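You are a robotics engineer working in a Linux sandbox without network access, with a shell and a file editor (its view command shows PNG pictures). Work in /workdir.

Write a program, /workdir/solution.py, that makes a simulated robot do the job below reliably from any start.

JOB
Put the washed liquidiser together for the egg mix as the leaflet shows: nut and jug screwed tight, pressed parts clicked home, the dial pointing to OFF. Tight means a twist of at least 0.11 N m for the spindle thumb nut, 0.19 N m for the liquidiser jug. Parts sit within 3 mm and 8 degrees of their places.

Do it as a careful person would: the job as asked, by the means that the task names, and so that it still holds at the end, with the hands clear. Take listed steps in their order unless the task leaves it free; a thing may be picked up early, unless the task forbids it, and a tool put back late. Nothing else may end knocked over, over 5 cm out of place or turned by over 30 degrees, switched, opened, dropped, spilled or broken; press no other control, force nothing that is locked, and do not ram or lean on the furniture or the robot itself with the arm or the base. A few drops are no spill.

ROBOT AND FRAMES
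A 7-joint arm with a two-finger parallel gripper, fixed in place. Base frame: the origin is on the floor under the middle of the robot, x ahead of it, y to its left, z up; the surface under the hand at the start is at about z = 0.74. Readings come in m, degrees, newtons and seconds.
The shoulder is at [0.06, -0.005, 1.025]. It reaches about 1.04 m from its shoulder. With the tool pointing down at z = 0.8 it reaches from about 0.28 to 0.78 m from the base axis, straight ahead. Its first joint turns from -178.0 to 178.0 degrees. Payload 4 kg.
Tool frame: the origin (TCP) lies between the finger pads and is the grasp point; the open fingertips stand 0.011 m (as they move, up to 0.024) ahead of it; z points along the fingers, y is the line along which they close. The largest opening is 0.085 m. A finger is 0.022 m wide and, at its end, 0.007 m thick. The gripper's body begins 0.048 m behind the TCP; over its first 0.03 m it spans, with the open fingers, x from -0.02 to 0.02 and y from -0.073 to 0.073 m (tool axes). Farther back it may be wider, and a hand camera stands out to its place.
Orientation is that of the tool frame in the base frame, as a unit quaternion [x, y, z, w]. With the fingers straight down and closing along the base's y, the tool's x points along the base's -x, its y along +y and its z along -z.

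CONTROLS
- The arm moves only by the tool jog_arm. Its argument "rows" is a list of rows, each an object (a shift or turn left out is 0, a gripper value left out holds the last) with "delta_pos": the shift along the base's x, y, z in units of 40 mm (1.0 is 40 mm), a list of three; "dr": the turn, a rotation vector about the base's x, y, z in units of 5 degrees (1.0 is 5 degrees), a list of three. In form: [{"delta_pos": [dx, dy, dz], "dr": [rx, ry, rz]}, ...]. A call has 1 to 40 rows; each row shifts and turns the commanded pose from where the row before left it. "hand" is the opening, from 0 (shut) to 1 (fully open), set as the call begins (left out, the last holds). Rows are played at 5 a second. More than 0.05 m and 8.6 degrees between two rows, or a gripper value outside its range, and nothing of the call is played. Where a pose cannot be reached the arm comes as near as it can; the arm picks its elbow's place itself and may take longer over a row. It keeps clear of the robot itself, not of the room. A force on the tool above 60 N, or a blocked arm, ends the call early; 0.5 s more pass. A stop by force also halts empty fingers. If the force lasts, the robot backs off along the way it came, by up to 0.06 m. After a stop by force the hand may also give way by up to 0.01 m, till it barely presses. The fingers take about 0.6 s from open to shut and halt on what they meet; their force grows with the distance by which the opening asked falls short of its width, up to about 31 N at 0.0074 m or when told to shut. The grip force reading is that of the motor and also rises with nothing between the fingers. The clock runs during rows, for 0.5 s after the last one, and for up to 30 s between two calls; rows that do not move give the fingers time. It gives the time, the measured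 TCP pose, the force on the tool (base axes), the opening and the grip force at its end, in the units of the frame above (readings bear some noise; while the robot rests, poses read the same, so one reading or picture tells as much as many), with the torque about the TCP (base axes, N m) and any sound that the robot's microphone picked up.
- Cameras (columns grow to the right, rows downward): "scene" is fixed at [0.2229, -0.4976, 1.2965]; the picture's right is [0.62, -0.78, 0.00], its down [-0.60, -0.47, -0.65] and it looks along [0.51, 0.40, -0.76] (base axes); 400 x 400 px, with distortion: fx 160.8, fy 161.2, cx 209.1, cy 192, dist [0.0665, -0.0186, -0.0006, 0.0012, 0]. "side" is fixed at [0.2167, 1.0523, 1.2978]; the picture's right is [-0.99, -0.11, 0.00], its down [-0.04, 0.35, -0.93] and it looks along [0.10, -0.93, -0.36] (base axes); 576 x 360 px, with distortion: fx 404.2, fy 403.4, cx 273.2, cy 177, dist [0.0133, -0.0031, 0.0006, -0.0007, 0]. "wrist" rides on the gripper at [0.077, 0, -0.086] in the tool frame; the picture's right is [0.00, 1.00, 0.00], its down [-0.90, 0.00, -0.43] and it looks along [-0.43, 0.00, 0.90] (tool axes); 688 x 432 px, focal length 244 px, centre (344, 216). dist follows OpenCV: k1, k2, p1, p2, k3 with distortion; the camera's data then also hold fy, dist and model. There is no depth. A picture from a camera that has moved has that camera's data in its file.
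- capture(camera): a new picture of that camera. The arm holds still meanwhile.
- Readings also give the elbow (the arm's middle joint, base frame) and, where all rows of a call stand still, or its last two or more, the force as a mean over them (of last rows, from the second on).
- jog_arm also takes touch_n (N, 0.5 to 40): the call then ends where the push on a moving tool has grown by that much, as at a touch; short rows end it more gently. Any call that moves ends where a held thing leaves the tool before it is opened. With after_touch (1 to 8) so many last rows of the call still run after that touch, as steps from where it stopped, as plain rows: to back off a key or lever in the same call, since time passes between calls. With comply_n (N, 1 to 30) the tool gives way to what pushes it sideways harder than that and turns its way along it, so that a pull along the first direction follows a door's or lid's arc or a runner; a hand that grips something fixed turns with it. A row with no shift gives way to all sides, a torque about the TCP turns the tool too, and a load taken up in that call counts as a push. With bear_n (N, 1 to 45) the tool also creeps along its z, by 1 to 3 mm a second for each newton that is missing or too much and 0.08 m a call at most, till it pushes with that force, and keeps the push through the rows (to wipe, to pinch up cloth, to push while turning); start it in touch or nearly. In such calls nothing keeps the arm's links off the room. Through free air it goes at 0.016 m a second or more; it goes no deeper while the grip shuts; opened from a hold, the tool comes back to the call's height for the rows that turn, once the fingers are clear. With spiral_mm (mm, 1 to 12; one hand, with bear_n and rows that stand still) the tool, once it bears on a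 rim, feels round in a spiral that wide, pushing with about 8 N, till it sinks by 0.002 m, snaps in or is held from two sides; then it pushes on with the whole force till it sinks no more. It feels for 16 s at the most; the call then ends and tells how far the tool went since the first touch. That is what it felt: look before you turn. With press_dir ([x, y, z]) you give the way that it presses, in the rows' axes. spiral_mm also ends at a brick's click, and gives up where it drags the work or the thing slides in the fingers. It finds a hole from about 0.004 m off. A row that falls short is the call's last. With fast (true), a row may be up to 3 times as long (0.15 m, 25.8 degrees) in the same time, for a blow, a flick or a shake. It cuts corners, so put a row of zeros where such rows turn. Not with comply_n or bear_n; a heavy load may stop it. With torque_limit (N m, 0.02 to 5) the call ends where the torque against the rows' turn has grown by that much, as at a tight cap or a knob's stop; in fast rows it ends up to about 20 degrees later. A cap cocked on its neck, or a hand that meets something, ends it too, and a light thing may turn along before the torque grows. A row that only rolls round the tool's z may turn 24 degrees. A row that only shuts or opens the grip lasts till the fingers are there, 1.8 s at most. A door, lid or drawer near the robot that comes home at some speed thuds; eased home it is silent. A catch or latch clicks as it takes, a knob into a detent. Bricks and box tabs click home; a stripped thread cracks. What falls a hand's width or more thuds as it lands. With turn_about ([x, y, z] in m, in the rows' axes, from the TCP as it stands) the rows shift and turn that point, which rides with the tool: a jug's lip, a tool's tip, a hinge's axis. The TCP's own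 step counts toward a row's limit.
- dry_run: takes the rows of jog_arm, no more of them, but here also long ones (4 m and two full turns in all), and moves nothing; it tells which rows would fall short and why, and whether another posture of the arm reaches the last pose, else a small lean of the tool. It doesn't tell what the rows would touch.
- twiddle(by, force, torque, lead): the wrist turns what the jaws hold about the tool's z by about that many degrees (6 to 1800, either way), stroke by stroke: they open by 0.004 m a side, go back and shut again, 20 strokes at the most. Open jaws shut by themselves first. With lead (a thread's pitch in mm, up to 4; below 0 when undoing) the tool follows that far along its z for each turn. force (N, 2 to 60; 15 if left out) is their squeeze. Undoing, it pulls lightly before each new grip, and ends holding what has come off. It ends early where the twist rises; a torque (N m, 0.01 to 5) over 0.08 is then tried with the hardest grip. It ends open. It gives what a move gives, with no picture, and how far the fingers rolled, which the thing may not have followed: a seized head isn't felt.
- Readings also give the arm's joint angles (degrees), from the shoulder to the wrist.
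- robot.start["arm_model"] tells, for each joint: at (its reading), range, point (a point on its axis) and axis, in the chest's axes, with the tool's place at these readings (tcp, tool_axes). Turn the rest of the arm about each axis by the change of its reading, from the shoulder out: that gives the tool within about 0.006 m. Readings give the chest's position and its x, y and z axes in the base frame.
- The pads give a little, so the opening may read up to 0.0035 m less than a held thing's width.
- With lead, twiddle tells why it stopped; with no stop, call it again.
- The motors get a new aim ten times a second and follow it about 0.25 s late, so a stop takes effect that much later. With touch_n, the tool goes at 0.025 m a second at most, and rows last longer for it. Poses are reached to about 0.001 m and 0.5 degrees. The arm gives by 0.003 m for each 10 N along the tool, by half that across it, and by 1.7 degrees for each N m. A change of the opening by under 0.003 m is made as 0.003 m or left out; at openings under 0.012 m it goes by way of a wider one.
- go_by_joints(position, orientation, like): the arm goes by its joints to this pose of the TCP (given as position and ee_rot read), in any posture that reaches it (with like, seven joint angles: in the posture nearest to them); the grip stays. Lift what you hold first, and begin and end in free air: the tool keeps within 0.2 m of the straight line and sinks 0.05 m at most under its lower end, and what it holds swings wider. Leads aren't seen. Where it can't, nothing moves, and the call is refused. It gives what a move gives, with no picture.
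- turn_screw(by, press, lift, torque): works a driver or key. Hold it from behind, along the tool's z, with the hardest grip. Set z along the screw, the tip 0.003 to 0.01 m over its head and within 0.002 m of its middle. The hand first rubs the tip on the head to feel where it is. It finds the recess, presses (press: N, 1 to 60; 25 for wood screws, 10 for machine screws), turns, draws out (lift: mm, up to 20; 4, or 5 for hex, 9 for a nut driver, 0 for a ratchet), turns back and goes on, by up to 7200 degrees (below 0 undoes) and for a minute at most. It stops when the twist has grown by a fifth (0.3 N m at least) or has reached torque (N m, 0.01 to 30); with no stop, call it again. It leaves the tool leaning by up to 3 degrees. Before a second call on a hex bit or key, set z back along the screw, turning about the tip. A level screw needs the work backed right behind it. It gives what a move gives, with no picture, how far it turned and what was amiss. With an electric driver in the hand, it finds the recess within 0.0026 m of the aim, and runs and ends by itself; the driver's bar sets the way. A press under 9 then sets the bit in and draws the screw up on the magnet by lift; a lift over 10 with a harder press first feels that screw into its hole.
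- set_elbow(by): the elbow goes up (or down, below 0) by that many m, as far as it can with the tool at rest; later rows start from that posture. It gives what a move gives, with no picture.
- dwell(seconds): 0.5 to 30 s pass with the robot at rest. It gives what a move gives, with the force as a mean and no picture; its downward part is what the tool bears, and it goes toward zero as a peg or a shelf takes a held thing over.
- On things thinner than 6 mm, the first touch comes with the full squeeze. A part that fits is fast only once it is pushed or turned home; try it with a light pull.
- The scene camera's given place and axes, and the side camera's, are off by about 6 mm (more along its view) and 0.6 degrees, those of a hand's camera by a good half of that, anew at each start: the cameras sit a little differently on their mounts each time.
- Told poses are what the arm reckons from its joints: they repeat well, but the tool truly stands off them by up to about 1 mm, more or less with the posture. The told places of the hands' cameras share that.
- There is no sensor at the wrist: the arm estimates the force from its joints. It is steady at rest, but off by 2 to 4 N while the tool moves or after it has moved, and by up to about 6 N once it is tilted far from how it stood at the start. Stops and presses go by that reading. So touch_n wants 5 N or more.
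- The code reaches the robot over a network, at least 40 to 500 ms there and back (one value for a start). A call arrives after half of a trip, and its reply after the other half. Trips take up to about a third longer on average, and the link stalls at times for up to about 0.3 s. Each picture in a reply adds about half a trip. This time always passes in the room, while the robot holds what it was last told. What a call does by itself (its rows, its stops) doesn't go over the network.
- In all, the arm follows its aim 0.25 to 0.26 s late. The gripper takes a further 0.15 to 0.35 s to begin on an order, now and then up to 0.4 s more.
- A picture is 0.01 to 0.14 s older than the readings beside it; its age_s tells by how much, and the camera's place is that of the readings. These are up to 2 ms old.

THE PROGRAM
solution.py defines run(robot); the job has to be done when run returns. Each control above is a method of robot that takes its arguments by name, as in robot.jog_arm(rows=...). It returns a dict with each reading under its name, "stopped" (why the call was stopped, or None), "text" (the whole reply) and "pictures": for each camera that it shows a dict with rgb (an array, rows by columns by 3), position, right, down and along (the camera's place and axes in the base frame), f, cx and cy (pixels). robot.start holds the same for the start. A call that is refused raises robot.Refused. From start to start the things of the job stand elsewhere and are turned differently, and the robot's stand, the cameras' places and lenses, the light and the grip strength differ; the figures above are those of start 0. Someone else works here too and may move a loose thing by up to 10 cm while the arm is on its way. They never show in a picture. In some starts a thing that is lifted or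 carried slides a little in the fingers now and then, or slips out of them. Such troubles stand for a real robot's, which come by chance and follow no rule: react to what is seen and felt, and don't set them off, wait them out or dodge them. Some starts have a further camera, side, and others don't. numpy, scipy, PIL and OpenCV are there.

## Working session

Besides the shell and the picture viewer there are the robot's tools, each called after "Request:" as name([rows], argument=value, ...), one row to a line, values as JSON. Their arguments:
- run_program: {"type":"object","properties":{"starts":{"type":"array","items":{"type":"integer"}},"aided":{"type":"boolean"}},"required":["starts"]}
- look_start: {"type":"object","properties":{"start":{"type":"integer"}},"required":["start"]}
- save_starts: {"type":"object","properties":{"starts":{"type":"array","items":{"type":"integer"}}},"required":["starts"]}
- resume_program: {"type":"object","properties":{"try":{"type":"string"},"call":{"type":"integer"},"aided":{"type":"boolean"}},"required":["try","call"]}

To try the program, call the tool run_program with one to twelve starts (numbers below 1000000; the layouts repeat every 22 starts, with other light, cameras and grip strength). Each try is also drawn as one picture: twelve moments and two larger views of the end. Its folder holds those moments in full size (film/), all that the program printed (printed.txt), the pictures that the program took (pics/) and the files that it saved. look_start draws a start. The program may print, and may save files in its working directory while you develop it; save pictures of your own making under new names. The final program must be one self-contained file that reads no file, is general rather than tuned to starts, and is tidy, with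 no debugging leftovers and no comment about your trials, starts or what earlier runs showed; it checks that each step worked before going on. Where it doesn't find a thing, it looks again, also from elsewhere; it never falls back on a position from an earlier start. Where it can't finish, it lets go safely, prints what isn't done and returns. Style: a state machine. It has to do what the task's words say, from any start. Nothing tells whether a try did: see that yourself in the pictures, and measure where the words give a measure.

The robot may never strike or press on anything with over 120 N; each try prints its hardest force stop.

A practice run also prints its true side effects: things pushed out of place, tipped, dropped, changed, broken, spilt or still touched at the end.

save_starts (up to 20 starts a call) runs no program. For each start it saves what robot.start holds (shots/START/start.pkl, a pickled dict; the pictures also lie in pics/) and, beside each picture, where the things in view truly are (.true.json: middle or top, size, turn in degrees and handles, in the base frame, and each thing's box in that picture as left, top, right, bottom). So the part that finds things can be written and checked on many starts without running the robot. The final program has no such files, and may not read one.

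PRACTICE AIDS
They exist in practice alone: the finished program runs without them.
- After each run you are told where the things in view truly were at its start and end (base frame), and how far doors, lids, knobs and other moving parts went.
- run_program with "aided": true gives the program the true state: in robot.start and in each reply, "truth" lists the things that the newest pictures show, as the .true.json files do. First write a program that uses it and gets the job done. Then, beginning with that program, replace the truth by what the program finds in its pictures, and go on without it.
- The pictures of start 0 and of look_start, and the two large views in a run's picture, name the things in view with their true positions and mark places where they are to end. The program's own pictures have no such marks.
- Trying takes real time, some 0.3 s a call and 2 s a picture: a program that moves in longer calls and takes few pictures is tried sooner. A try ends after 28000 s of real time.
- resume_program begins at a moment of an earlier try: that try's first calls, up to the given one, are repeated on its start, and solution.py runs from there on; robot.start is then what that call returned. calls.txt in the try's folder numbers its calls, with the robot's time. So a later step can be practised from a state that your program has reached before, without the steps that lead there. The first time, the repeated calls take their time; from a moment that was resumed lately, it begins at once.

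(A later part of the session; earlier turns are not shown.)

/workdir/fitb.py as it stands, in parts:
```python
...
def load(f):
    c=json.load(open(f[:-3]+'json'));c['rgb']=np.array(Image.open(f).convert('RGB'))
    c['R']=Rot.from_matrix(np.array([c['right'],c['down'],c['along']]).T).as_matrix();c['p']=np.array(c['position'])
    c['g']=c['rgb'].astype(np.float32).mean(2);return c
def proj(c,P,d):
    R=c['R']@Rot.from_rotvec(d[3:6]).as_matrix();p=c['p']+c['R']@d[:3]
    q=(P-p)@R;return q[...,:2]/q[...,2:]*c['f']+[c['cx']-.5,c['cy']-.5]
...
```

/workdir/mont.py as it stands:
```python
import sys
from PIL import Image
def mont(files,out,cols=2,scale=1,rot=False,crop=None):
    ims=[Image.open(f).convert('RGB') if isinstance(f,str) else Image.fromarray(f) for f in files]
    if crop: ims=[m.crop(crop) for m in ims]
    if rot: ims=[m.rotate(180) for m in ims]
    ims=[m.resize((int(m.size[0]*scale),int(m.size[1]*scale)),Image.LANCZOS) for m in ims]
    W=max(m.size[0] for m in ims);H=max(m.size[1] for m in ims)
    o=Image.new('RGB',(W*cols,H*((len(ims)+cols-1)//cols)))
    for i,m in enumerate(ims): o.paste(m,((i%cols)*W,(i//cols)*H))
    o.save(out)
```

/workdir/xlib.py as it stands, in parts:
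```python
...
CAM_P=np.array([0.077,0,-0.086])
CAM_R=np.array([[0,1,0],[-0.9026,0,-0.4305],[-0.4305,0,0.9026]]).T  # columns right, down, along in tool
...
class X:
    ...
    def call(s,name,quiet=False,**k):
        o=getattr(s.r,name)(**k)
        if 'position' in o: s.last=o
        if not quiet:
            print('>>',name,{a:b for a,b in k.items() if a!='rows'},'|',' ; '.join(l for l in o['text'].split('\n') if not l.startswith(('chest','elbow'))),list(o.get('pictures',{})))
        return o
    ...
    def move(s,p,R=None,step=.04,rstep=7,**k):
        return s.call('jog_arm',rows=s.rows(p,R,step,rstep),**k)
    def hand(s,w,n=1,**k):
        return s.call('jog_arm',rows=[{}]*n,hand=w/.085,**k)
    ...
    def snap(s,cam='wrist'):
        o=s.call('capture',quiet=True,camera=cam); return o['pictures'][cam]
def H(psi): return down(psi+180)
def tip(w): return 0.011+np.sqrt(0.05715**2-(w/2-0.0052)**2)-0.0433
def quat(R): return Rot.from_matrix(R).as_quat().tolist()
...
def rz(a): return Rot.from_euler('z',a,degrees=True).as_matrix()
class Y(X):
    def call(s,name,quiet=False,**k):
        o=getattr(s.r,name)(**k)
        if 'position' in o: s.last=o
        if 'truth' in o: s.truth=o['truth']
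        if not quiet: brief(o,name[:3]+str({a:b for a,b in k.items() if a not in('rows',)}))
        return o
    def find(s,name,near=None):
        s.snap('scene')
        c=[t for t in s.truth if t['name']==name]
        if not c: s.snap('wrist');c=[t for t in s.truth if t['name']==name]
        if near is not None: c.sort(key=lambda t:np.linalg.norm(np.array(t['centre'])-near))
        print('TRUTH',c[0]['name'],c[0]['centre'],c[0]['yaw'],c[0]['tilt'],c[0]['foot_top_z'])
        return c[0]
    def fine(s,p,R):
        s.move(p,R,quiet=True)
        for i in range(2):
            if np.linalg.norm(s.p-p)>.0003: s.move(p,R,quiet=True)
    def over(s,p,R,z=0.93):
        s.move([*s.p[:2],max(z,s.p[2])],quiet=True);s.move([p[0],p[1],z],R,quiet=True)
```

```bash
cd /workdir; head -52 runs/005_start3/printed.txt | cut -c1-260; python3 -c "
from mont import *;import glob
f=sorted(glob.glob('runs/005_start3/pics/*wrist.png'))[1:];print([x[-13:-10] for x in f])
mont(f,'v/a.png',3,1.6,True,(184,130,504,360))
"
```

```text
go_{'position': [0.45, 0, 1.05], 'orientation': [1.0, -6.123233995736766e-17, 0.0, 0.0], 'like': [0, 20, 0, 90, 0, 70, 0]} t 7.9 [0.4499, 0.0003, 1.0502] F [-0.1, 0.1, 0.6] T [-0.16, -0.08, -0.08] w 0.0853 0.0 []
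dict_keys(['stopped', 'text', 'time', 'position', 'ee_rot', 'force', 'ft_torque', 'width', 'grip_force', 'joint angles', 'elbow', 'chest position', 'chest axes', 'truth', 'pictures'])
jog{} t 11.8 [0.45, 0.0001, 0.7572] F [1.1, -1.4, -0.8] T [-0.04, 0.09, 0.0] w 0.0853 0.1 []
jog{'touch_n': 5} t 15.2 [0.4503, 0.0002, 0.7507] F [2.4, 0.1, -1.3] T [-0.11, 0.29, 0.0] w 0.0853 0.6 ["stopped in row 12: the force on the tool changed by as much as was asked; the commanded pose now lies on the row's line, as far along as the tool got"]
dwe{'seconds': 0.5} t 16.6 [0.4503, 0.0002, 0.7507] F [2.4, 0.0, -1.5] T [-0.11, 0.29, 0.02] w 0.0853 0.6 ['mean force: [2.4, -0.01, -1.38]']
jog{} t 18.1 [0.4498, -0.0004, 0.8008] F [0.6, -0.3, -0.6] T [-0.08, 0.03, -0.01] w 0.0853 0.1 []
jog{} t 20.9 [0.4495, 0.0008, 0.7651] F [-0.3, 0.0, 0.9] T [-0.03, 0.03, -0.09] w 0.0603 0.1 []
jog{'touch_n': 5} t 24.0 [0.4501, 0.0, 0.7587] F [-0.4, -1.2, 1.3] T [0.01, -0.22, -0.04] w 0.0603 0.5 ["stopped in row 11: the force on the tool changed by as much as was asked; the commanded pose now lies on the row's line, as far along as the tool got"]
dwe{'seconds': 0.5} t 25.5 [0.45, 0.0, 0.7588] F [-0.6, -1.1, 1.2] T [0.01, -0.23, -0.04] w 0.0603 0.4 ['mean force: [-0.43, -1.12, 1.0]']
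jog{} t 26.8 [0.4496, 0.0004, 0.7999] F [0.2, 0.7, -0.4] T [-0.24, -0.09, 0.01] w 0.06 0.1 []
jog{} t 29.6 [0.4503, -0.0002, 0.7699] F [-0.3, -0.5, 0.2] T [-0.07, -0.18, -0.23] w 0.0299 0.2 []
jog{'touch_n': 5} t 32.6 [0.4502, -0.0004, 0.7636] F [-0.1, -1.4, -0.3] T [0.09, -0.18, -0.05] w 0.0304 0.2 ["stopped in row 10: the force on the tool changed by as much as was asked; the commanded pose now lies on the row's line, as far along as the tool got"
dwe{'seconds': 0.5} t 34.1 [0.4502, -0.0004, 0.7637] F [-0.1, -1.5, -0.6] T [0.1, -0.18, -0.05] w 0.0304 0.7 ['mean force: [-0.12, -1.49, -0.49]']
jog{} t 35.2 [0.4493, -0.0, 0.8] F [0.7, -2.6, -1.5] T [0.31, 0.13, -0.01] w 0.0304 0.1 []
jog{} t 37.9 [0.4509, -0.0001, 0.7705] F [-1.2, -0.4, -0.4] T [-0.17, -0.25, -0.06] w 0.0 31.8 []
jog{'touch_n': 5} t 41.1 [0.4503, 0.0001, 0.7638] F [-0.2, -1.6, 1.2] T [0.2, -0.25, 0.02] w 0.0 32.8 ["stopped in row 11: the force on the tool changed by as much as was asked; the commanded pose now lies on the row's line, as far along as the tool got"]
dwe{'seconds': 0.5} t 42.5 [0.4503, 0.0001, 0.7638] F [-0.1, -1.6, 1.0] T [0.2, -0.22, 0.03] w 0.0 32.3 ['mean force: [-0.1, -1.57, 0.9]']
jog{} t 43.7 [0.4501, -0.0006, 0.8005] F [-1.0, -1.5, -0.4] T [0.05, -0.21, -0.05] w 0.0 32.5 []
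jog{} t 44.9 [0.45, -0.0006, 0.7999] F [-1.3, -0.7, -0.2] T [-0.02, -0.27, 0.0] w 0.0 32.4 ['mean force: [-1.28, -0.76, -0.42]']
jog{} t 46.0 [0.4501, -0.0006, 0.8] F [-1.3, -0.8, -0.4] T [-0.01, -0.28, 0.0] w 0.0 32.3 ['mean force: [-1.28, -0.76, -0.41]']
jog{} t 47.2 [0.45, -0.0006, 0.8] F [-1.3, -0.7, -0.4] T [-0.03, -0.27, -0.01] w 0.0 32.2 ['mean force: [-1.28, -0.79, -0.41]']
jog{} t 48.4 [0.4507, 0.0006, 0.8] F [-0.8, -0.8, -0.4] T [0.0, -0.2, -0.03] w 0.0 32.0 []
jog{} t 49.6 [0.4491, -0.0005, 0.7999] F [-0.9, -0.6, -0.3] T [-0.03, -0.25, -0.1] w 0.0 32.5 []
jog{} t 50.8 [0.4506, 0.0004, 0.8001] F [-0.7, -0.2, 0.3] T [-0.11, -0.17, 0.01] w 0.0 32.6 []
TRUTH speed dial [0.654, -0.156, 0.749] 30.0 0 [0.74, 0.758]
jog{'hand': 0.0} t 65.9 [0.6542, -0.1556, 0.7675] F [-0.7, -1.2, -1.0] T [0.06, 0.0, -0.06] w 0.0319 43.1 ['mean force: [-0.76, -1.26, -1.06]']
jog{} t 67.3 [0.6536, -0.1559, 0.8182] F [-1.3, -1.6, -0.5] T [-0.04, -0.19, -0.01] w 0.0319 42.8 []
seat z 0.8118202503558208 [ 0.41356415 -0.19328852  0.784     ]
jog{'touch_n': 5} t 82.7 [0.4135, -0.1929, 0.813] F [-0.9, 1.3, 0.6] T [-0.21, -0.1, -0.23] w 0.0319 43.1 ["stopped in row 17: the force on the tool changed by as much as was asked; the commanded pose now lies on the row's line, as far along as the tool got"]
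jog{'n': 1} t 83.9 [0.4135, -0.193, 0.8129] F [-0.6, 2.7, 2.8] T [-0.16, -0.11, -0.22] w 0.0319 42.8 []
jog{'n': 1} t 85.0 [0.4136, -0.1929, 0.8128] F [-2.2, 2.2, 7.4] T [-0.19, -0.08, -0.23] w 0.0319 43.1 []
jog{'n': 1} t 86.2 [0.4137, -0.193, 0.8128] F [-2.2, 3.6, 9.4] T [-0.16, -0.09, -0.23] w 0.0319 42.7 []
jog{'n': 1} t 87.4 [0.4138, -0.193, 0.8127] F [-3.6, 3.0, 13.8] T [-0.17, -0.07, -0.24] w 0.0319 42.9 []
jog{'n': 1} t 88.5 [0.4138, -0.193, 0.8127] F [-2.6, 4.0, 15.4] T [-0.13, -0.11, -0.23] w 0.0319 42.7 []
jog{'n': 1} t 89.7 [0.4134, -0.1924, 0.8116] F [-4.3, 5.2, 17.5] T [-0.15, -0.04, -0.16] w 0.0319 43.1 ['heard: snap']
jog{'n': 1} t 90.9 [0.4134, -0.1924, 0.8116] F [-4.8, 5.4, 20.4] T [-0.12, -0.02, -0.17] w 0.0319 42.8 []
jog{'n': 1} t 92.1 [0.4134, -0.1924, 0.8116] F [-5.7, 5.8, 25.1] T [-0.08, 0.0, -0.17] w 0.0319 43.0 []
jog{'bear_n': 26} t 94.2 [0.4134, -0.1924, 0.8116] F [-6.1, 6.1, 27.0] T [-0.08, 0.01, -0.17] w 0.0319 43.0 ['mean force: [-6.02, 5.95, 25.93]']
jog{'hand': 0.47058823529411764} t 96.7 [0.4134, -0.1924, 0.8116] F [-0.9, 0.8, 0.1] T [-0.17, -0.16, -0.18] w 0.04 0.1 ['mean force: [-0.65, 0.84, 0.08]']
jog{} t 98.0 [0.4129, -0.1933, 0.8398] F [-0.9, -0.7, -1.1] T [-0.05, -0.15, 0.01] w 0.04 0.1 []
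TRUTH speed dial [0.414, -0.193, 0.793] -102.0 0 [0.784, 0.802]
TRUTH drive gear [0.611, -0.061, 0.746] 35.0 0 [0.74, 0.752]
jog{'hand': 0.0} t 112.7 [0.6112, -0.0614, 0.7672] F [0.0, -1.3, 0.2] T [0.13, 0.02, -0.06] w 0.0215 42.7 ['mean force: [-0.08, -1.28, 0.32]']
jog{} t 114.0 [0.6105, -0.0608, 0.8176] F [-1.0, -2.3, -1.0] T [0.29, 0.0, -0.12] w 0.0215 43.0 []
seat z 0.852854925028532 [ 0.5066 -0.2321  0.8253]
jog{'touch_n': 5} t 126.9 [0.5066, -0.2315, 0.8537] F [0.3, -1.4, 0.4] T [0.2, 0.09, -0.02] w 0.0215 43.8 ["stopped in row 17: the force on the tool changed by as much as was asked; the commanded pose now lies on the row's line, as far along as the tool got"]
jog{'n': 1} t 128.1 [0.5068, -0.2315, 0.8537] F [-0.4, -1.3, 3.7] T [0.25, 0.11, -0.01] w 0.0215 43.4 []
jog{'n': 1} t 129.2 [0.5069, -0.2315, 0.8536] F [-1.1, -0.9, 5.5] T [0.22, 0.1, -0.01] w 0.0215 42.8 []
jog{'n': 1} t 130.4 [0.507, -0.2316, 0.8536] F [-1.2, 0.4, 7.4] T [0.25, 0.12, -0.02] w 0.0215 42.6 []
jog{'n': 1} t 131.6 [0.507, -0.2315, 0.8535] F [-2.5, 0.0, 10.7] T [0.23, 0.14, -0.02] w 0.0215 42.5 []
jog{'n': 1} t 132.7 [0.5071, -0.2315, 0.8535] F [-2.9, 1.4, 12.7] T [0.25, 0.14, -0.01] w 0.0215 42.9 []
jog{'n': 1} t 133.9 [0.5071, -0.2315, 0.8534] F [-3.7, 1.9, 16.2] T [0.27, 0.19, -0.02] w 0.0215 42.9 []
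['053', '069', '088', '104', '122', '137']
```

View /workdir/v/a.png

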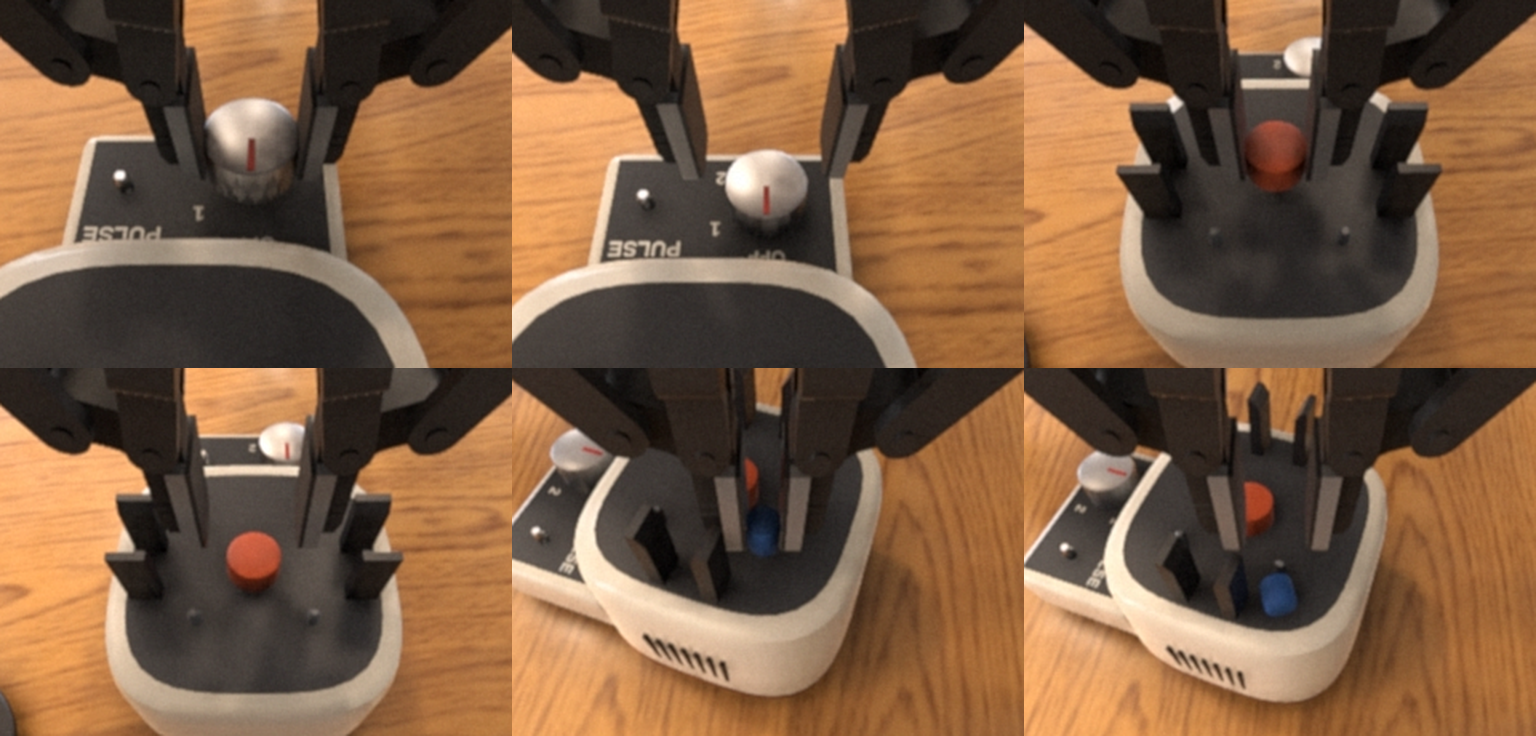

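```bash
cd /workdir; cat > ov.py <<'E'
from fitb import *
from mont import mont
from xlib import CAM_P,CAM_R,tip
def circ(c,r,R=np.eye(3),n=40):
    t=np.linspace(0,2*np.pi,n);return np.array(c)+np.c_[r*np.cos(t),r*np.sin(t),0*t]@R.T
def show(c,d,curves,box,s=6,g=.6):
    I=cv2.resize(c['rgb'][box[1]:box[3],box[0]:box[2]],None,fx=s,fy=s,interpolation=cv2.INTER_CUBIC);I=(255*(I/255)**g).astype(np.uint8)
    for P in curves:
        for u in (proj(c,P,d)+.5-box[:2])*s-.5: cv2.circle(I,(int(round(u[0])),int(round(u[1]))),1,(0,255,0),-1)
    return I[::-1,::-1]
def tool(c):
    R=c['R']@CAM_R.T;return c['p']-R@np.array([.077,0,-.0869]),R
if __name__=='__main__':
    x=np.load('fit3.npy');d=x[3:9];out=[]
    for n,w,h,hh in (('053',.032,.018,.004),('088',.022,.012,.003),('122',.013,.013,.003)):
        c=load(f'runs/005_start3/pics/{n}_wrist.png');p,R=tool(c);print(p,R[:,2])
        out.append(show(c,d,[circ(p+R@[0,0,tip(w)+hh],w/2,R),circ(p+R@[0,0,tip(w)+hh-h],w/2,R)],(305,215,405,315),5))
    mont(out,'v/a.png',3)
E
python3 ov.py
```

```text
[ 0.41258247 -0.19361228  0.82603197] [-1.90758771e-03 -7.07108751e-04 -1.00000644e+00]
[ 0.50583937 -0.23308909  0.86680498] [-0.00188488 -0.00227096 -1.00000415]
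[ 0.52415665 -0.26002847  0.86743396] [-0.00790701 -0.00331429 -0.99997175]
```

View /workdir/v/a.png

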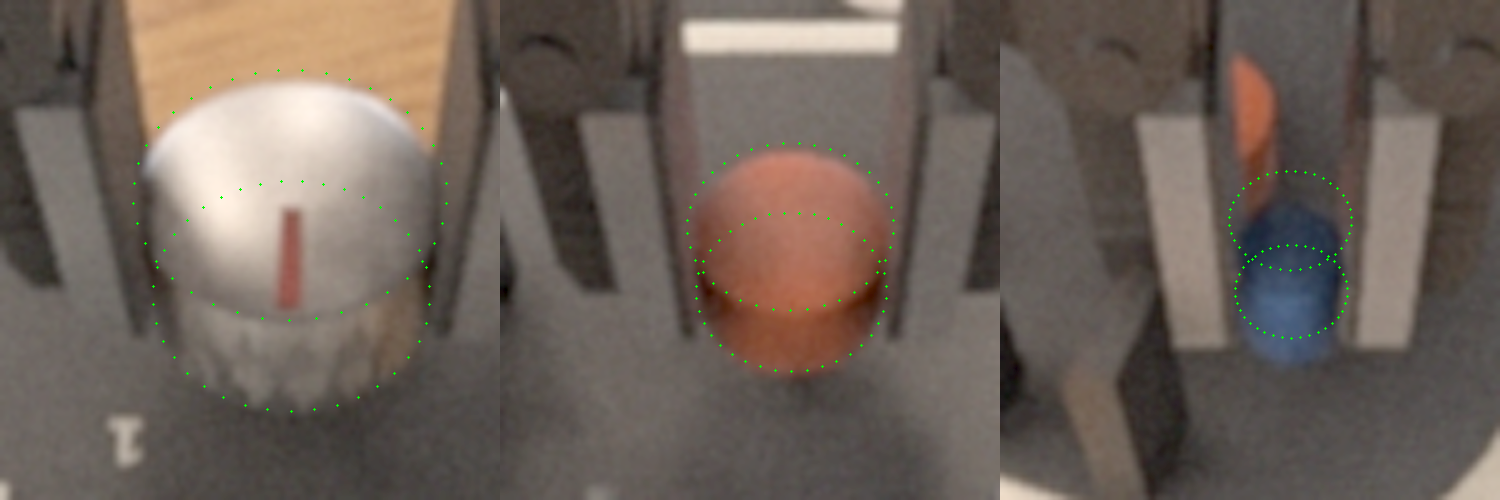

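```bash
cd /workdir
python3 - <<'E'
import pickle,numpy as np
from scipy.spatial.transform import Rotation as Rot
for s in range(0,40,4):
    d=pickle.load(open(f'/workdir/shots/{s}/start.pkl','rb'));c=d['pictures']['wrist']
    R=np.array(d['arm_model']['tool_axes']).T
    print(s,(R.T@(c['position']-d['position'])).round(4),(R.T@c['along']).round(4),(R.T@c['right']).round(4),c['f'],c['cx'],c['cy'],'dist' in c, d['pictures']['scene']['position'],d['pictures']['scene']['rgb'].shape,d['pictures']['scene']['f'])
E
cat > e4.py <<'E'
def run(robot):
    x=Y(robot)
    x.call('go_by_joints',position=[0.5,0.05,.95],orientation=quat(H(0)),like=[0,20,0,90,0,70,0])
    def st(d,n=1,k=1):
        o=[]
        for i in range(n):
            x.call('jog_arm',quiet=True,rows=[dict(delta_pos=[v/40/k for v in d])]*k);o.append(((x.p-[.5,.05,.95])*1000).round(1).tolist())
        print(d,o)
    st([0,0,-10],3);st([.2,0,0],6);st([-.2,0,0],6);st([0,.2,0],5);st([0,-.2,0],5);st([0,0,-1],4);st([.5,.5,-3],2,3);st([-.5,-.5,-3],2,3);st([0,0,-3],2,3);st([0,0,10],2)
    for P in ([.389,.201],[.418,.33],[.609,.258]):
        c=np.array([*P,.74]);w=.013
        x.hand(w+.016,quiet=True);x.over(c,H(0));x.fine([c[0],c[1],.74+tip(w)+.003],H(0));c=x.snap();print(x.R.T@(c['position']-x.p),x.R.T@c['along']);x.hand(0,2);x.snap()
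        p=x.p
        x.move(x.p+[0,0,.05]);x.snap();x.over(p+[0,-.2,0],H(60));c=x.snap();print(x.R.T@(c['position']-x.p),x.R.T@c['along']);x.over(p,H(0));x.move(p+[0,0,.01],H(0));x.snap();x.move(p-[0,0,.003],touch_n=5,step=.002);x.hand(.03);x.move(x.p+[0,0,.05])
E
cat xlib.py e4.py > solution.py
```

```text
0 [ 0.077   0.0002 -0.0869] [-4.307e-01  7.000e-04  9.025e-01] [-5.e-04  1.e+00 -1.e-03] 243.7 344.0 216.0 False [ 0.2229 -0.4976  1.2965] (400, 400, 3) 160.8
4 [ 0.0762  0.0004 -0.0871] [-4.298e-01 -5.000e-04  9.029e-01] [0.0011 1.     0.0011] 243.7 344.0 216.0 False [ 0.4016 -0.4968  1.4564] (400, 400, 3) 160.2
8 [ 0.0776 -0.0002 -0.087 ] [-0.429   0.001   0.9033] [-1.0e-04  1.0e+00 -1.2e-03] 243.7 344.0 216.0 False [ 0.0539 -0.497   1.2979] (400, 400, 3) 201.3
12 [ 0.0762 -0.     -0.0869] [-4.309e-01 -3.000e-04  9.024e-01] [1.1e-03 1.0e+00 9.0e-04] 243.7 344.0 216.0 False [ 0.4018 -0.6459  1.2972] (400, 400, 3) 185.4
16 [ 0.0772 -0.0006 -0.0873] [-4.309e-01 -3.000e-04  9.024e-01] [-1.e-03  1.e+00 -2.e-04] 243.7 344.0 216.0 False [0.4021 0.6466 1.4566] (400, 400, 3) 179.1
20 [ 0.076  -0.0002 -0.0873] [-0.4303  0.0021  0.9026] [ 0.0022  1.     -0.0013] 243.7 344.0 216.0 False [0.2202 0.6461 1.4566] (400, 400, 3) 163.9
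24 [ 0.0773  0.0004 -0.0867] [-4.299e-01  4.000e-04  9.029e-01] [ 2.e-04  1.e+00 -4.e-04] 243.7 344.0 216.0 False [0.0542 0.6462 1.2995] (400, 400, 3) 159.8
28 [ 0.077  -0.0006 -0.087 ] [-4.299e-01 -9.000e-04  9.029e-01] [-9.e-04  1.e+00  7.e-04] 243.7 344.0 216.0 False [ 0.0536 -0.4976  1.457 ] (400, 400, 3) 181.9
32 [ 0.0774 -0.0001 -0.0869] [-0.4294  0.001   0.9031] [ 1.7e-03  1.0e+00 -3.0e-04] 243.7 344.0 216.0 False [ 0.2209 -0.6479  1.4557] (400, 400, 3) 160.4
36 [ 0.0765 -0.0003 -0.0867] [-4.296e-01 -3.000e-04  9.030e-01] [1.e-04 1.e+00 3.e-04] 243.7 344.0 216.0 False [0.052  0.4964 1.4568] (400, 400, 3) 158.7
```

Request:
run_program(starts=[3], aided=true)

```text
start 3: the program ran to its end; ended at 152 s after 101 calls; force stops 0; side effects: none; picture: runs/006_start3/film.png
truly, at the start (base frame, m): liquidiser base middle [0.477, -0.225, 0.798], turned -102.0 degrees; jug collar middle [0.556, 0.191, 0.765], turned 174.0 degrees; seal ring middle [0.663, 0.17, 0.744], turned -97.0 degrees; frothing disc middle [0.394, 0.091, 0.746], turned -81.0 degrees; egg beater star middle [0.721, 0.406, 0.746], turned 91.0 degrees; drive gear middle [0.611, -0.061, 0.746], turned 35.0 degrees; rubber buffer middle [0.389, 0.201, 0.746], turned 135.0 degrees; rubber buffer middle [0.609, 0.258, 0.746], turned 49.0 degrees; rubber buffer middle [0.418, 0.33, 0.746], turned 155.0 degrees; rubber buffer middle [0.54, -0.032, 0.746], turned -123.0 degrees; spindle thumb nut middle [0.684, 0.314, 0.748], turned -105.0 degrees; liquidiser jug middle [0.746, -0.275, 0.806], turned 62.0 degrees; jug lid middle [0.542, -0.417, 0.754], turned 111.0 degrees; filler stopper middle [0.616, -0.525, 0.752], turned -75.0 degrees; speed dial middle [0.654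, -0.156, 0.749], turned 30.0 degrees
truly, at the end (base frame, m): liquidiser base middle [0.477, -0.225, 0.798], turned -102.0 degrees; jug collar middle [0.556, 0.191, 0.765], turned 174.0 degrees; seal ring middle [0.663, 0.17, 0.744], turned -97.0 degrees; frothing disc middle [0.394, 0.091, 0.746], turned -81.0 degrees; egg beater star middle [0.721, 0.406, 0.746], turned 91.0 degrees; drive gear middle [0.611, -0.061, 0.746], turned 35.0 degrees; rubber buffer middle [0.61, 0.258, 0.746], turned 50.0 degrees; rubber buffer middle [0.54, -0.032, 0.746], turned -123.0 degrees; spindle thumb nut middle [0.684, 0.314, 0.748], turned -105.0 degrees; liquidiser jug middle [0.746, -0.275, 0.806], turned 62.0 degrees; jug lid middle [0.542, -0.417, 0.754], turned 111.0 degrees; filler stopper middle [0.616, -0.525, 0.752], turned -75.0 degrees; speed dial middle [0.654, -0.156, 0.749], turned 30.0 degrees; leaflet middle [0.892, 0.158, 0.873], turned -90.0 degrees
g{} t 79.0 [0.3888, 0.1999, 0.7777] F [-0.7, -0.9, -0.9] T [-0.02, -0.19, -0.04] w 0.0125 43.4 []
jog{'touch_n': 5} t 82.5 [0.389, 0.2005, 0.7668] F [-1.3, 0.4, 1.5] T [-0.17, -0.3, -0.2] w 0.0125 42.7 ["stopped in row 7: the force on the tool changed by as much as was asked; the commanded pose now lies on the row's line, as far along as the tool got"]
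jog{'hand': 0.3529411764705882} t 84.0 [0.389, 0.2005, 0.7668] F [-1.2, 0.5, 1.4] T [-0.19, -0.3, -0.2] w 0.0304 0.1 ['mean force: [-1.2, 0.51, 1.37]']
jog{} t 85.5 [0.3892, 0.2006, 0.8174] F [-0.9, -0.2, 0.5] T [-0.16, -0.34, -0.02] w 0.0304 0.1 []
[ 0.07560164  0.00048201 -0.08750742] [-4.28303524e-01 -2.59074051e-04  9.03659955e-01]
jog{'hand': 0.0} t 96.7 [0.4184, 0.3301, 0.7682] F [-2.2, -2.5, 0.1] T [0.26, -0.32, -0.09] w 0.0125 42.7 ['mean force: [-2.13, -2.41, 0.28]']
jog{} t 98.8 [0.4182, 0.3296, 0.8174] F [-0.8, -0.9, 0.4] T [-0.06, -0.26, -0.03] w 0.0125 42.8 []
[ 0.07559501  0.00042067 -0.08706863] [-4.32086771e-01 -7.23323337e-05  9.01852264e-01]
jog{} t 112.0 [0.4173, 0.3307, 0.779] F [-0.4, -1.3, -0.6] T [0.09, -0.14, -0.13] w 0.0125 42.5 []
jog{'touch_n': 5} t 115.3 [0.4188, 0.33, 0.7675] F [-2.1, -2.1, 0.8] T [0.22, -0.23, -0.18] w 0.0125 42.4 ["stopped in row 7: the force on the tool changed by as much as was asked; the commanded pose now lies on the row's line, as far along as the tool got"]
jog{'hand': 0.3529411764705882} t 116.9 [0.4189, 0.3301, 0.7675] F [-1.8, -2.2, 0.1] T [0.26, -0.23, -0.17] w 0.0299 0.2 ['mean force: [-1.8, -2.16, 0.18]']
jog{} t 118.2 [0.4192, 0.33, 0.8179] F [-0.1, 0.0, -0.8] T [-0.2, -0.14, -0.09] w 0.0299 0.1 []
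[ 0.07602665  0.0004     -0.08675223] [-0.43079594  0.0011      0.9024634 ]
jog{'hand': 0.0} t 130.9 [0.609, 0.2578, 0.768] F [-1.1, -1.7, 0.1] T [0.01, -0.21, -0.03] w 0.0125 43.4 ['mean force: [-1.15, -1.63, 0.07]']
jog{} t 133.1 [0.6094, 0.2581, 0.818] F [-0.4, -1.2, -0.7] T [0.03, -0.06, 0.0] w 0.0125 42.9 []
[ 0.07640901  0.0001779  -0.08691578] [-4.32869984e-01  5.15859596e-04  9.01390171e-01]
jog{} t 145.4 [0.609, 0.2576, 0.7792] F [-0.8, 0.4, 0.1] T [-0.2, -0.04, -0.02] w 0.0125 42.7 []
jog{'touch_n': 5} t 148.7 [0.6093, 0.2578, 0.767] F [-1.8, -0.4, 2.2] T [-0.22, -0.08, 0.02] w 0.0125 43.1 []
jog{'hand': 0.3529411764705882} t 150.3 [0.609, 0.2578, 0.7649] F [-1.6, -0.8, 0.4] T [-0.04, -0.23, 0.05] w 0.0304 0.1 ['mean force: [-1.7, -0.49, 1.14]']
jog{} t 151.7 [0.6089, 0.2573, 0.8142] F [-1.5, -1.1, -2.0] T [-0.01, -0.16, -0.09] w 0.0304 0.0 []
```

```bash
cd /workdir; sed -n 2,12p runs/006_start3/printed.txt | cut -c1-260; python3 -c "
from mont import *;import glob
f=sorted(glob.glob('runs/006_start3/pics/*wrist.png'))[1:];print([x[-13:-10] for x in f])
mont(f,'v/a.png',5,2.5,True,(305,235,405,315))
"
```

```text
[0, 0, -10] [[-0.7, -0.3, -9.8], [-0.1, 0.0, -19.8], [0.0, -0.1, -30.1]]
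[0.2, 0, 0] [[-0.1, -0.2, -30.0], [-0.1, -0.2, -30.1], [-0.1, -0.2, -30.1], [1.0, -0.5, -29.9], [0.9, -0.5, -30.0], [1.0, -0.5, -30.0]]
[-0.2, 0, 0] [[1.0, -0.5, -30.0], [1.0, -0.5, -30.0], [1.0, -0.5, -30.0], [0.0, -0.1, -30.0], [0.1, -0.2, -29.9], [0.1, -0.2, -29.9]]
[0, 0.2, 0] [[0.1, -0.2, -29.9], [0.1, -0.2, -29.9], [0.2, 0.7, -30.0], [0.2, 0.6, -30.1], [0.2, 0.7, -30.1]]
[0, -0.2, 0] [[0.2, 0.6, -30.1], [0.2, 0.7, -30.1], [0.2, 0.6, -30.1], [-0.2, -0.3, -30.1], [-0.1, -0.2, -30.0]]
[0, 0, -1] [[0.0, -0.2, -31.1], [0.2, 0.0, -32.1], [0.0, -0.3, -33.2], [-0.1, -0.3, -34.0]]
[0.5, 0.5, -3] [[0.3, 0.6, -36.7], [0.8, 1.9, -40.4]]
[-0.5, -0.5, -3] [[0.8, 0.6, -43.2], [-0.3, -0.2, -45.5]]
[0, 0, -3] [[-0.3, -0.2, -49.4], [-0.1, -0.2, -52.0]]
[0, 0, 10] [[0.1, -0.1, -41.8], [-0.2, -0.2, -31.6]]
[ 0.07632625  0.00087375 -0.08695125] [-4.31196534e-01  1.96533607e-04  9.02166393e-01]
['055', '057', '060', '064', '069', '081', '084', '086', '090', '095', '108', '110', '112', '116', '121']
```

View /workdir/v/a.png

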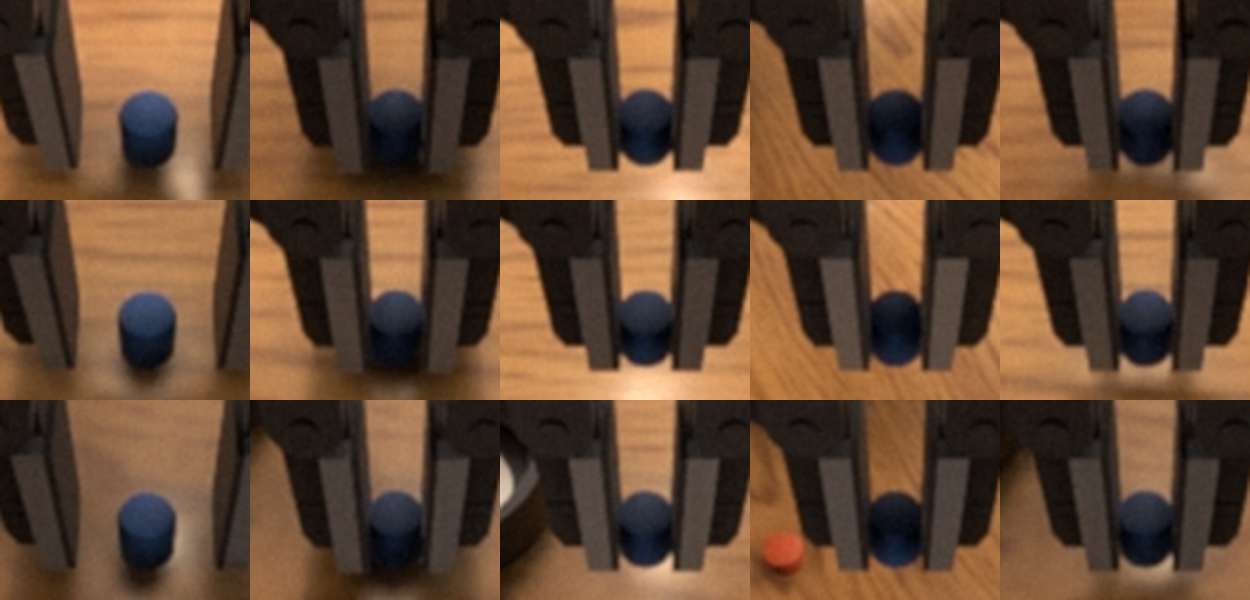

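```bash
cd /workdir; python3 - <<'E'
import pickle,numpy as np
from xlib import CAM_R
from scipy.spatial.transform import Rotation as Rot
np.set_printoptions(suppress=True,linewidth=200)
for s in range(0,40,3):
    d=pickle.load(open(f'/workdir/shots/{s}/start.pkl','rb'));c=d['pictures']['wrist']
    R=np.array(d['arm_model']['tool_axes']).T
    Rc=np.array([c['right'],c['down'],c['along']]).T@CAM_R.T
    D=np.diag([-1,1,-1])
    print(s,(Rc.T@(c['position']-d['position'])*1000).round(1),(Rot.from_matrix(Rc@D).as_rotvec()*1000).round(1),(Rot.from_matrix(R@D).as_rotvec()*1000).round(1),((np.array(d['arm_model']['tcp'])+d['chest position']-d['position'])*1000).round(1))
E
```

```text
0 [ 77.    0.3 -86.9] [-0.1 -0.   0. ] [-1.1  0.2  0.5] [ 0.  -0.1  0.1]
3 [ 77.1  -0.4 -87.2] [-0.8  0.7  0.6] [ 0.3 -0.3  0.2] [ 0.1 -0.1  0.1]
6 [ 77.3   0.4 -86.9] [-1.2  0.  -2.1] [-1.3  0.8 -3. ] [-0.2  0.  -0.3]
9 [ 77.2  -0.4 -87. ] [0.4 2.5 0.1] [0.  2.2 0. ] [ 0.  -0.2  0.1]
12 [ 76.2  -0.  -86.9] [-0.6 -2.8  0.2] [ 0.3 -2.3 -0.9] [-0.1  0.  -0. ]
15 [ 76.3  -0.3 -87.4] [-2.7  0.3  3.1] [-3.1  0.2  2.4] [-0.3 -0.4  0.1]
18 [ 77.1  -0.8 -86.9] [ 0.2  1.  -0.6] [-0.2 -0.5 -0.7] [-0.1 -0.2 -0.1]
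21 [ 77.4  -0.  -86.6] [ 0.2 -2.4  0.9] [-0.4 -0.7  0.3] [ 0.  0. -0.]
24 [ 77.4   0.4 -86.7] [ 0.5  1.8 -2.7] [ 0.1  1.1 -2.9] [ 0.2  0.  -0.1]
27 [ 76.3  -0.2 -86.8] [-0.7  2.8  1.4] [0.  0.  0.2] [-0.1 -0.   0. ]
30 [ 76.7  -0.6 -87.2] [ 1.9 -0.9 -0.8] [ 0.5 -0.9  0.5] [-0.2  0.   0.1]
33 [ 76.3   0.5 -87.1] [-0.1 -0.5  2.6] [ 0.2 -0.5  2.3] [-0.1 -0.1  0.2]
36 [ 76.5  -0.3 -86.6] [-0.2  2.9  2.5] [0.2 1.9 2.4] [0.1 0.1 0.1]
39 [ 76.9  -0.2 -85.8] [-0.7  0.   1.6] [-0.1 -0.2  0.6] [-0.3  0.   0.1]
```

```bash
cd /workdir; cat >> xlib.py <<'E'
def tip(w): return 0.0106+np.sqrt(0.05715**2-(w/2-0.0052)**2)-0.0433
class Z(Y):
    cmd=None
    def sync(s): s.cmd=(s.p,s.R)
    def rows(s,p,R=None,step=.04,rstep=7,n=None):
        if s.cmd is None: s.sync()
        R=s.cmd[1] if R is None else R
        d=np.array(p)-s.cmd[0]; rv=Rot.from_matrix(R@s.cmd[1].T).as_rotvec(degrees=True)
        n=n or max(1,int(np.ceil(max(np.linalg.norm(d)/step,np.linalg.norm(rv)/rstep)-1e-6)))
        s.cmd=(np.array(p,float),R)
        return [dict(delta_pos=(d/n/.04).tolist(),dr=(rv/n/5).tolist()) for _ in range(n)]
    def move(s,p,R=None,step=.04,rstep=7,**k):
        o=s.call('jog_arm',rows=s.rows(p,R,step,rstep),**k)
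        if o['stopped'] or 'stopped' in o['text']: s.cmd=(np.array([*s.cmd[0][:2],s.p[2]]),s.cmd[1])
        return o
    def rel(s,d,**k):
        if s.cmd is None: s.sync()
        return s.move(s.cmd[0]+d,**k)
    def over(s,p,R,z=0.95):
        if s.cmd is None: s.sync()
        s.move([*s.cmd[0][:2],max(z,s.cmd[0][2])],quiet=True);s.move([p[0],p[1],z],R,quiet=True)
    def snap(s,cam='wrist'):
        o=s.call('capture',quiet=True,camera=cam)
        if cam=='wrist':
            s.n+=1;pickle.dump({k:v for k,v in o.items()},open(f's{s.n:03d}.pkl','wb'))
        return o['pictures'][cam]
    def see(s,name):
        s.snap();c=[t for t in s.truth if t['name']==name]
        if not c: return s.find(name,s.p)
        c.sort(key=lambda t:np.linalg.norm(np.array(t['centre'])-s.p+[0,0,.022]));t=c[0]
        print('SEE',name,t['centre'],t['yaw'],t['tilt'],t['foot_top_z'],'tool',(s.R.T@(t['centre']-s.p)*1000).round(1),'base',(rz(-BY)@(t['centre']-B)*1000).round(1));return t
    def pick(x,name,w,h,psi=0,near=None,ex=.016):
        t=x.find(name,near);c=np.array(t['centre'])
        x.hand(min(.085,w+ex),quiet=True);x.over(c,H(psi));t=x.see(name);c=np.array(t['centre']);x.move([c[0],c[1],.74+tip(w)+h+.03],H(psi),quiet=True);x.rel([0,0,-.03],step=.01,quiet=True);x.hand(0,2)
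        x.rel([0,0,.05],quiet=True);x.see(name)
    def hover(x,name,P,w,h,psi,up=.014):
        P=B+rz(BY)@P;z=P[2]+tip(w)+h;print('seat z',z,P)
        x.over(P,H(psi));x.move([P[0],P[1],z+up],H(psi),quiet=True);t=x.see(name)
        e=(t['centre']-x.p)*[1,1,0]
        if np.linalg.norm(e)>.0013: x.rel(-e)
B=np.array([.5066,-.2321,.74]);BY=np.degrees(-1.7764)
E
cat > e5.py <<'E'
def run(robot):
    x=Z(robot)
    x.call('go_by_joints',position=[0.45,0,1.05],orientation=quat(H(0)),like=[0,20,0,90,0,70,0]);x.cmd=(np.array([.45,0,1.05]),H(0))
    for near,P,off in (([.389,.201,.74],[.023,.023],0),([.418,.33,.74],[-.023,.023],.0008),([.609,.258,.74],[.023,-.023],.0014),([.54,-.032,.74],[-.023,-.023],.002)):
        x.pick('rubber buffer',.013,.003,0,near);x.hover('rubber buffer',[P[0]-np.sign(P[0])*off,P[1],.0853],.013,.003,BY+(0 if P[0]>0 else 180))
        x.rel([0,0,-.016],step=.001,touch_n=5)
        if x.p[2]>.857:
            x.call('jog_arm',rows=[{}]*4,bear_n=10,spiral_mm=3);x.sync()
        x.rel([0,0,-.006],step=.001);x.rel([0,0,-.006],step=.001)
        x.rel([0,0,.011],step=.004);x.hand(.02);x.rel([0,0,.04]);x.see('rubber buffer');x.sync();x.cmd=(x.cmd[0],H(BY+(0 if P[0]>0 else 180)))
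    x.call('go_by_joints',position=[0.45,0,1.05],orientation=quat(H(0)),like=[0,20,0,90,0,70,0]);x.cmd=(np.array([.45,0,1.05]),H(0))
    x.pick('jug collar',.072,.004,-6);x.hover('jug collar',[0,0,.0983],.072,.004,BY+180,.03)
    x.rel([0,0,-.035],step=.002,touch_n=5);x.rel([0,0,-.006],step=.001);x.rel([0,0,-.007],step=.001);x.rel([0,0,.012],step=.004);x.hand(.085);x.rel([0,0,.04]);x.see('jug collar')
E
cat xlib.py e5.py > solution.py
```

```text
(no output)
```

Request:
run_program(starts=[3], aided=true)

```text
start 3: the program ran to its end; ended at 214 s after 110 calls; force stops 2, the hardest at 81 N; side effects: none; picture: runs/007_start3/film.png
truly, at the start (base frame, m): liquidiser base middle [0.477, -0.225, 0.798], turned -102.0 degrees; jug collar middle [0.556, 0.191, 0.765], turned 174.0 degrees; seal ring middle [0.663, 0.17, 0.744], turned -97.0 degrees; frothing disc middle [0.394, 0.091, 0.746], turned -81.0 degrees; egg beater star middle [0.721, 0.406, 0.746], turned 91.0 degrees; drive gear middle [0.611, -0.061, 0.746], turned 35.0 degrees; rubber buffer middle [0.389, 0.201, 0.746], turned 135.0 degrees; rubber buffer middle [0.609, 0.258, 0.746], turned 49.0 degrees; rubber buffer middle [0.418, 0.33, 0.746], turned 155.0 degrees; rubber buffer middle [0.54, -0.032, 0.746], turned -123.0 degrees; spindle thumb nut middle [0.684, 0.314, 0.748], turned -105.0 degrees; liquidiser jug middle [0.746, -0.275, 0.806], turned 62.0 degrees; jug lid middle [0.542, -0.417, 0.754], turned 111.0 degrees; filler stopper middle [0.616, -0.525, 0.752], turned -75.0 degrees; speed dial middle [0.654, -0.156, 0.749], turned 30.0 degrees
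truly, at the end (base frame, m): liquidiser base middle [0.477, -0.224, 0.798], turned -101.0 degrees; jug collar middle [0.505, -0.231, 0.861], turned -101.0 degrees; seal ring middle [0.663, 0.17, 0.744], turned -97.0 degrees; frothing disc middle [0.394, 0.091, 0.746], turned -81.0 degrees; egg beater star middle [0.721, 0.406, 0.746], turned 91.0 degrees; drive gear middle [0.611, -0.061, 0.746], turned 35.0 degrees; rubber buffer middle [0.534, -0.212, 0.832], turned -43.0 degrees; spindle thumb nut middle [0.684, 0.314, 0.748], turned -105.0 degrees; liquidiser jug middle [0.746, -0.275, 0.806], turned 62.0 degrees; jug lid middle [0.542, -0.417, 0.754], turned 111.0 degrees; filler stopper middle [0.616, -0.525, 0.752], turned -75.0 degrees; speed dial middle [0.654, -0.156, 0.749], turned 30.0 degrees
.9 ['stops so far: 2, the hardest at 81 N']
jog{'hand': 0.23529411764705882} t 169.1 [0.4455, -0.1982, 0.8423] F [-2.5, 0.4, 1.5] T [-0.07, 0.03, -0.09] w 0.0209 0.1 ['mean force: [-2.79, 0.5, 3.77]', 'stops so far: 2, the hardest at 81 N']
jog{} t 170.4 [0.446, -0.1978, 0.8821] F [0.5, 0.0, 0.4] T [-0.04, 0.04, -0.05] w 0.02 0.0 ['stops so far: 2, the hardest at 81 N']
SEE rubber buffer [0.534, -0.212, 0.832] -43.0 0 [0.825, 0.838] tool [ 2.3 88.9 50.5] base [-25.3  22.7  92. ]
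go_{'position': [0.45, 0, 1.05], 'orientation': [1.0, -6.123233995736766e-17, 0.0, 0.0], 'like': [0, 20, 0, 90, 0, 70, 0]} t 177.1 [0.45, -0.0002, 1.0505] F [-1.1, -1.9, 0.0] T [0.14, -0.15, -0.18] w 0.02 0.0 ['stops so far: 2, the hardest at 81 N']
TRUTH jug collar [0.556, 0.191, 0.765] 174.0 0 [0.74, 0.79]
SEE jug collar [0.556, 0.191, 0.765] 174.0 0 [0.74, 0.79] tool [ -0.5  -0.2 184.8] base [-424.3  -38.    25. ]
jog{'hand': 0.0} t 190.0 [0.5551, 0.1912, 0.7596] F [-1.7, 1.1, 0.6] T [-0.31, -0.31, 0.05] w 0.0719 42.7 ['mean force: [-1.38, 1.12, 0.63]', 'stops so far: 2, the hardest at 81 N']
SEE jug collar [0.556, 0.191, 0.814] 174.0 0 [0.789, 0.84] tool [ 0.6  0.  -5. ] base [-424.3  -38.    74. ]
seat z 0.8577402378473559 [ 0.5066 -0.2321  0.8383]
SEE jug collar [0.506, -0.231, 0.893] -102.0 0 [0.868, 0.918] tool [ 0.6 -0.5 -6. ] base [ -1.   -0.8 153. ]
jog{'touch_n': 5} t 203.9 [0.5069, -0.2315, 0.8579] F [-0.9, -1.5, 1.8] T [0.12, -0.2, -0.1] w 0.0719 42.6 ['stops so far: 2, the hardest at 81 N', "stopped in row 18: the force on the tool changed by as much as was asked; the commanded pose now lies on the row's line, as far along as the tool got"]
jog{} t 206.1 [0.5068, -0.2314, 0.8578] F [-3.5, -0.5, 10.8] T [0.12, -0.3, -0.06] w 0.0719 42.6 ['stops so far: 2, the hardest at 81 N']
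jog{} t 208.5 [0.5068, -0.2314, 0.8575] F [-5.9, -0.2, 22.8] T [0.22, -0.51, -0.03] w 0.0719 42.9 ['stops so far: 2, the hardest at 81 N']
jog{} t 210.1 [0.5068, -0.2314, 0.8578] F [0.0, -1.9, 4.4] T [0.11, -0.28, -0.04] w 0.0719 42.8 ['stops so far: 2, the hardest at 81 N']
jog{'hand': 1.0} t 211.7 [0.5066, -0.2315, 0.8569] F [-0.6, -0.4, 1.5] T [0.0, -0.08, 0.0] w 0.0853 0.1 ['mean force: [-0.57, -1.07, 2.73]', 'stops so far: 2, the hardest at 81 N']
jog{} t 212.8 [0.5062, -0.2311, 0.8976] F [-0.7, -0.8, -0.4] T [-0.01, -0.17, -0.04] w 0.0853 0.1 ['stops so far: 2, the hardest at 81 N']
SEE jug collar [0.505, -0.231, 0.861] -101.0 7 [0.832, 0.89] tool [-0.2 -1.3 36.6] base [ -0.8  -1.8 121. ]
```

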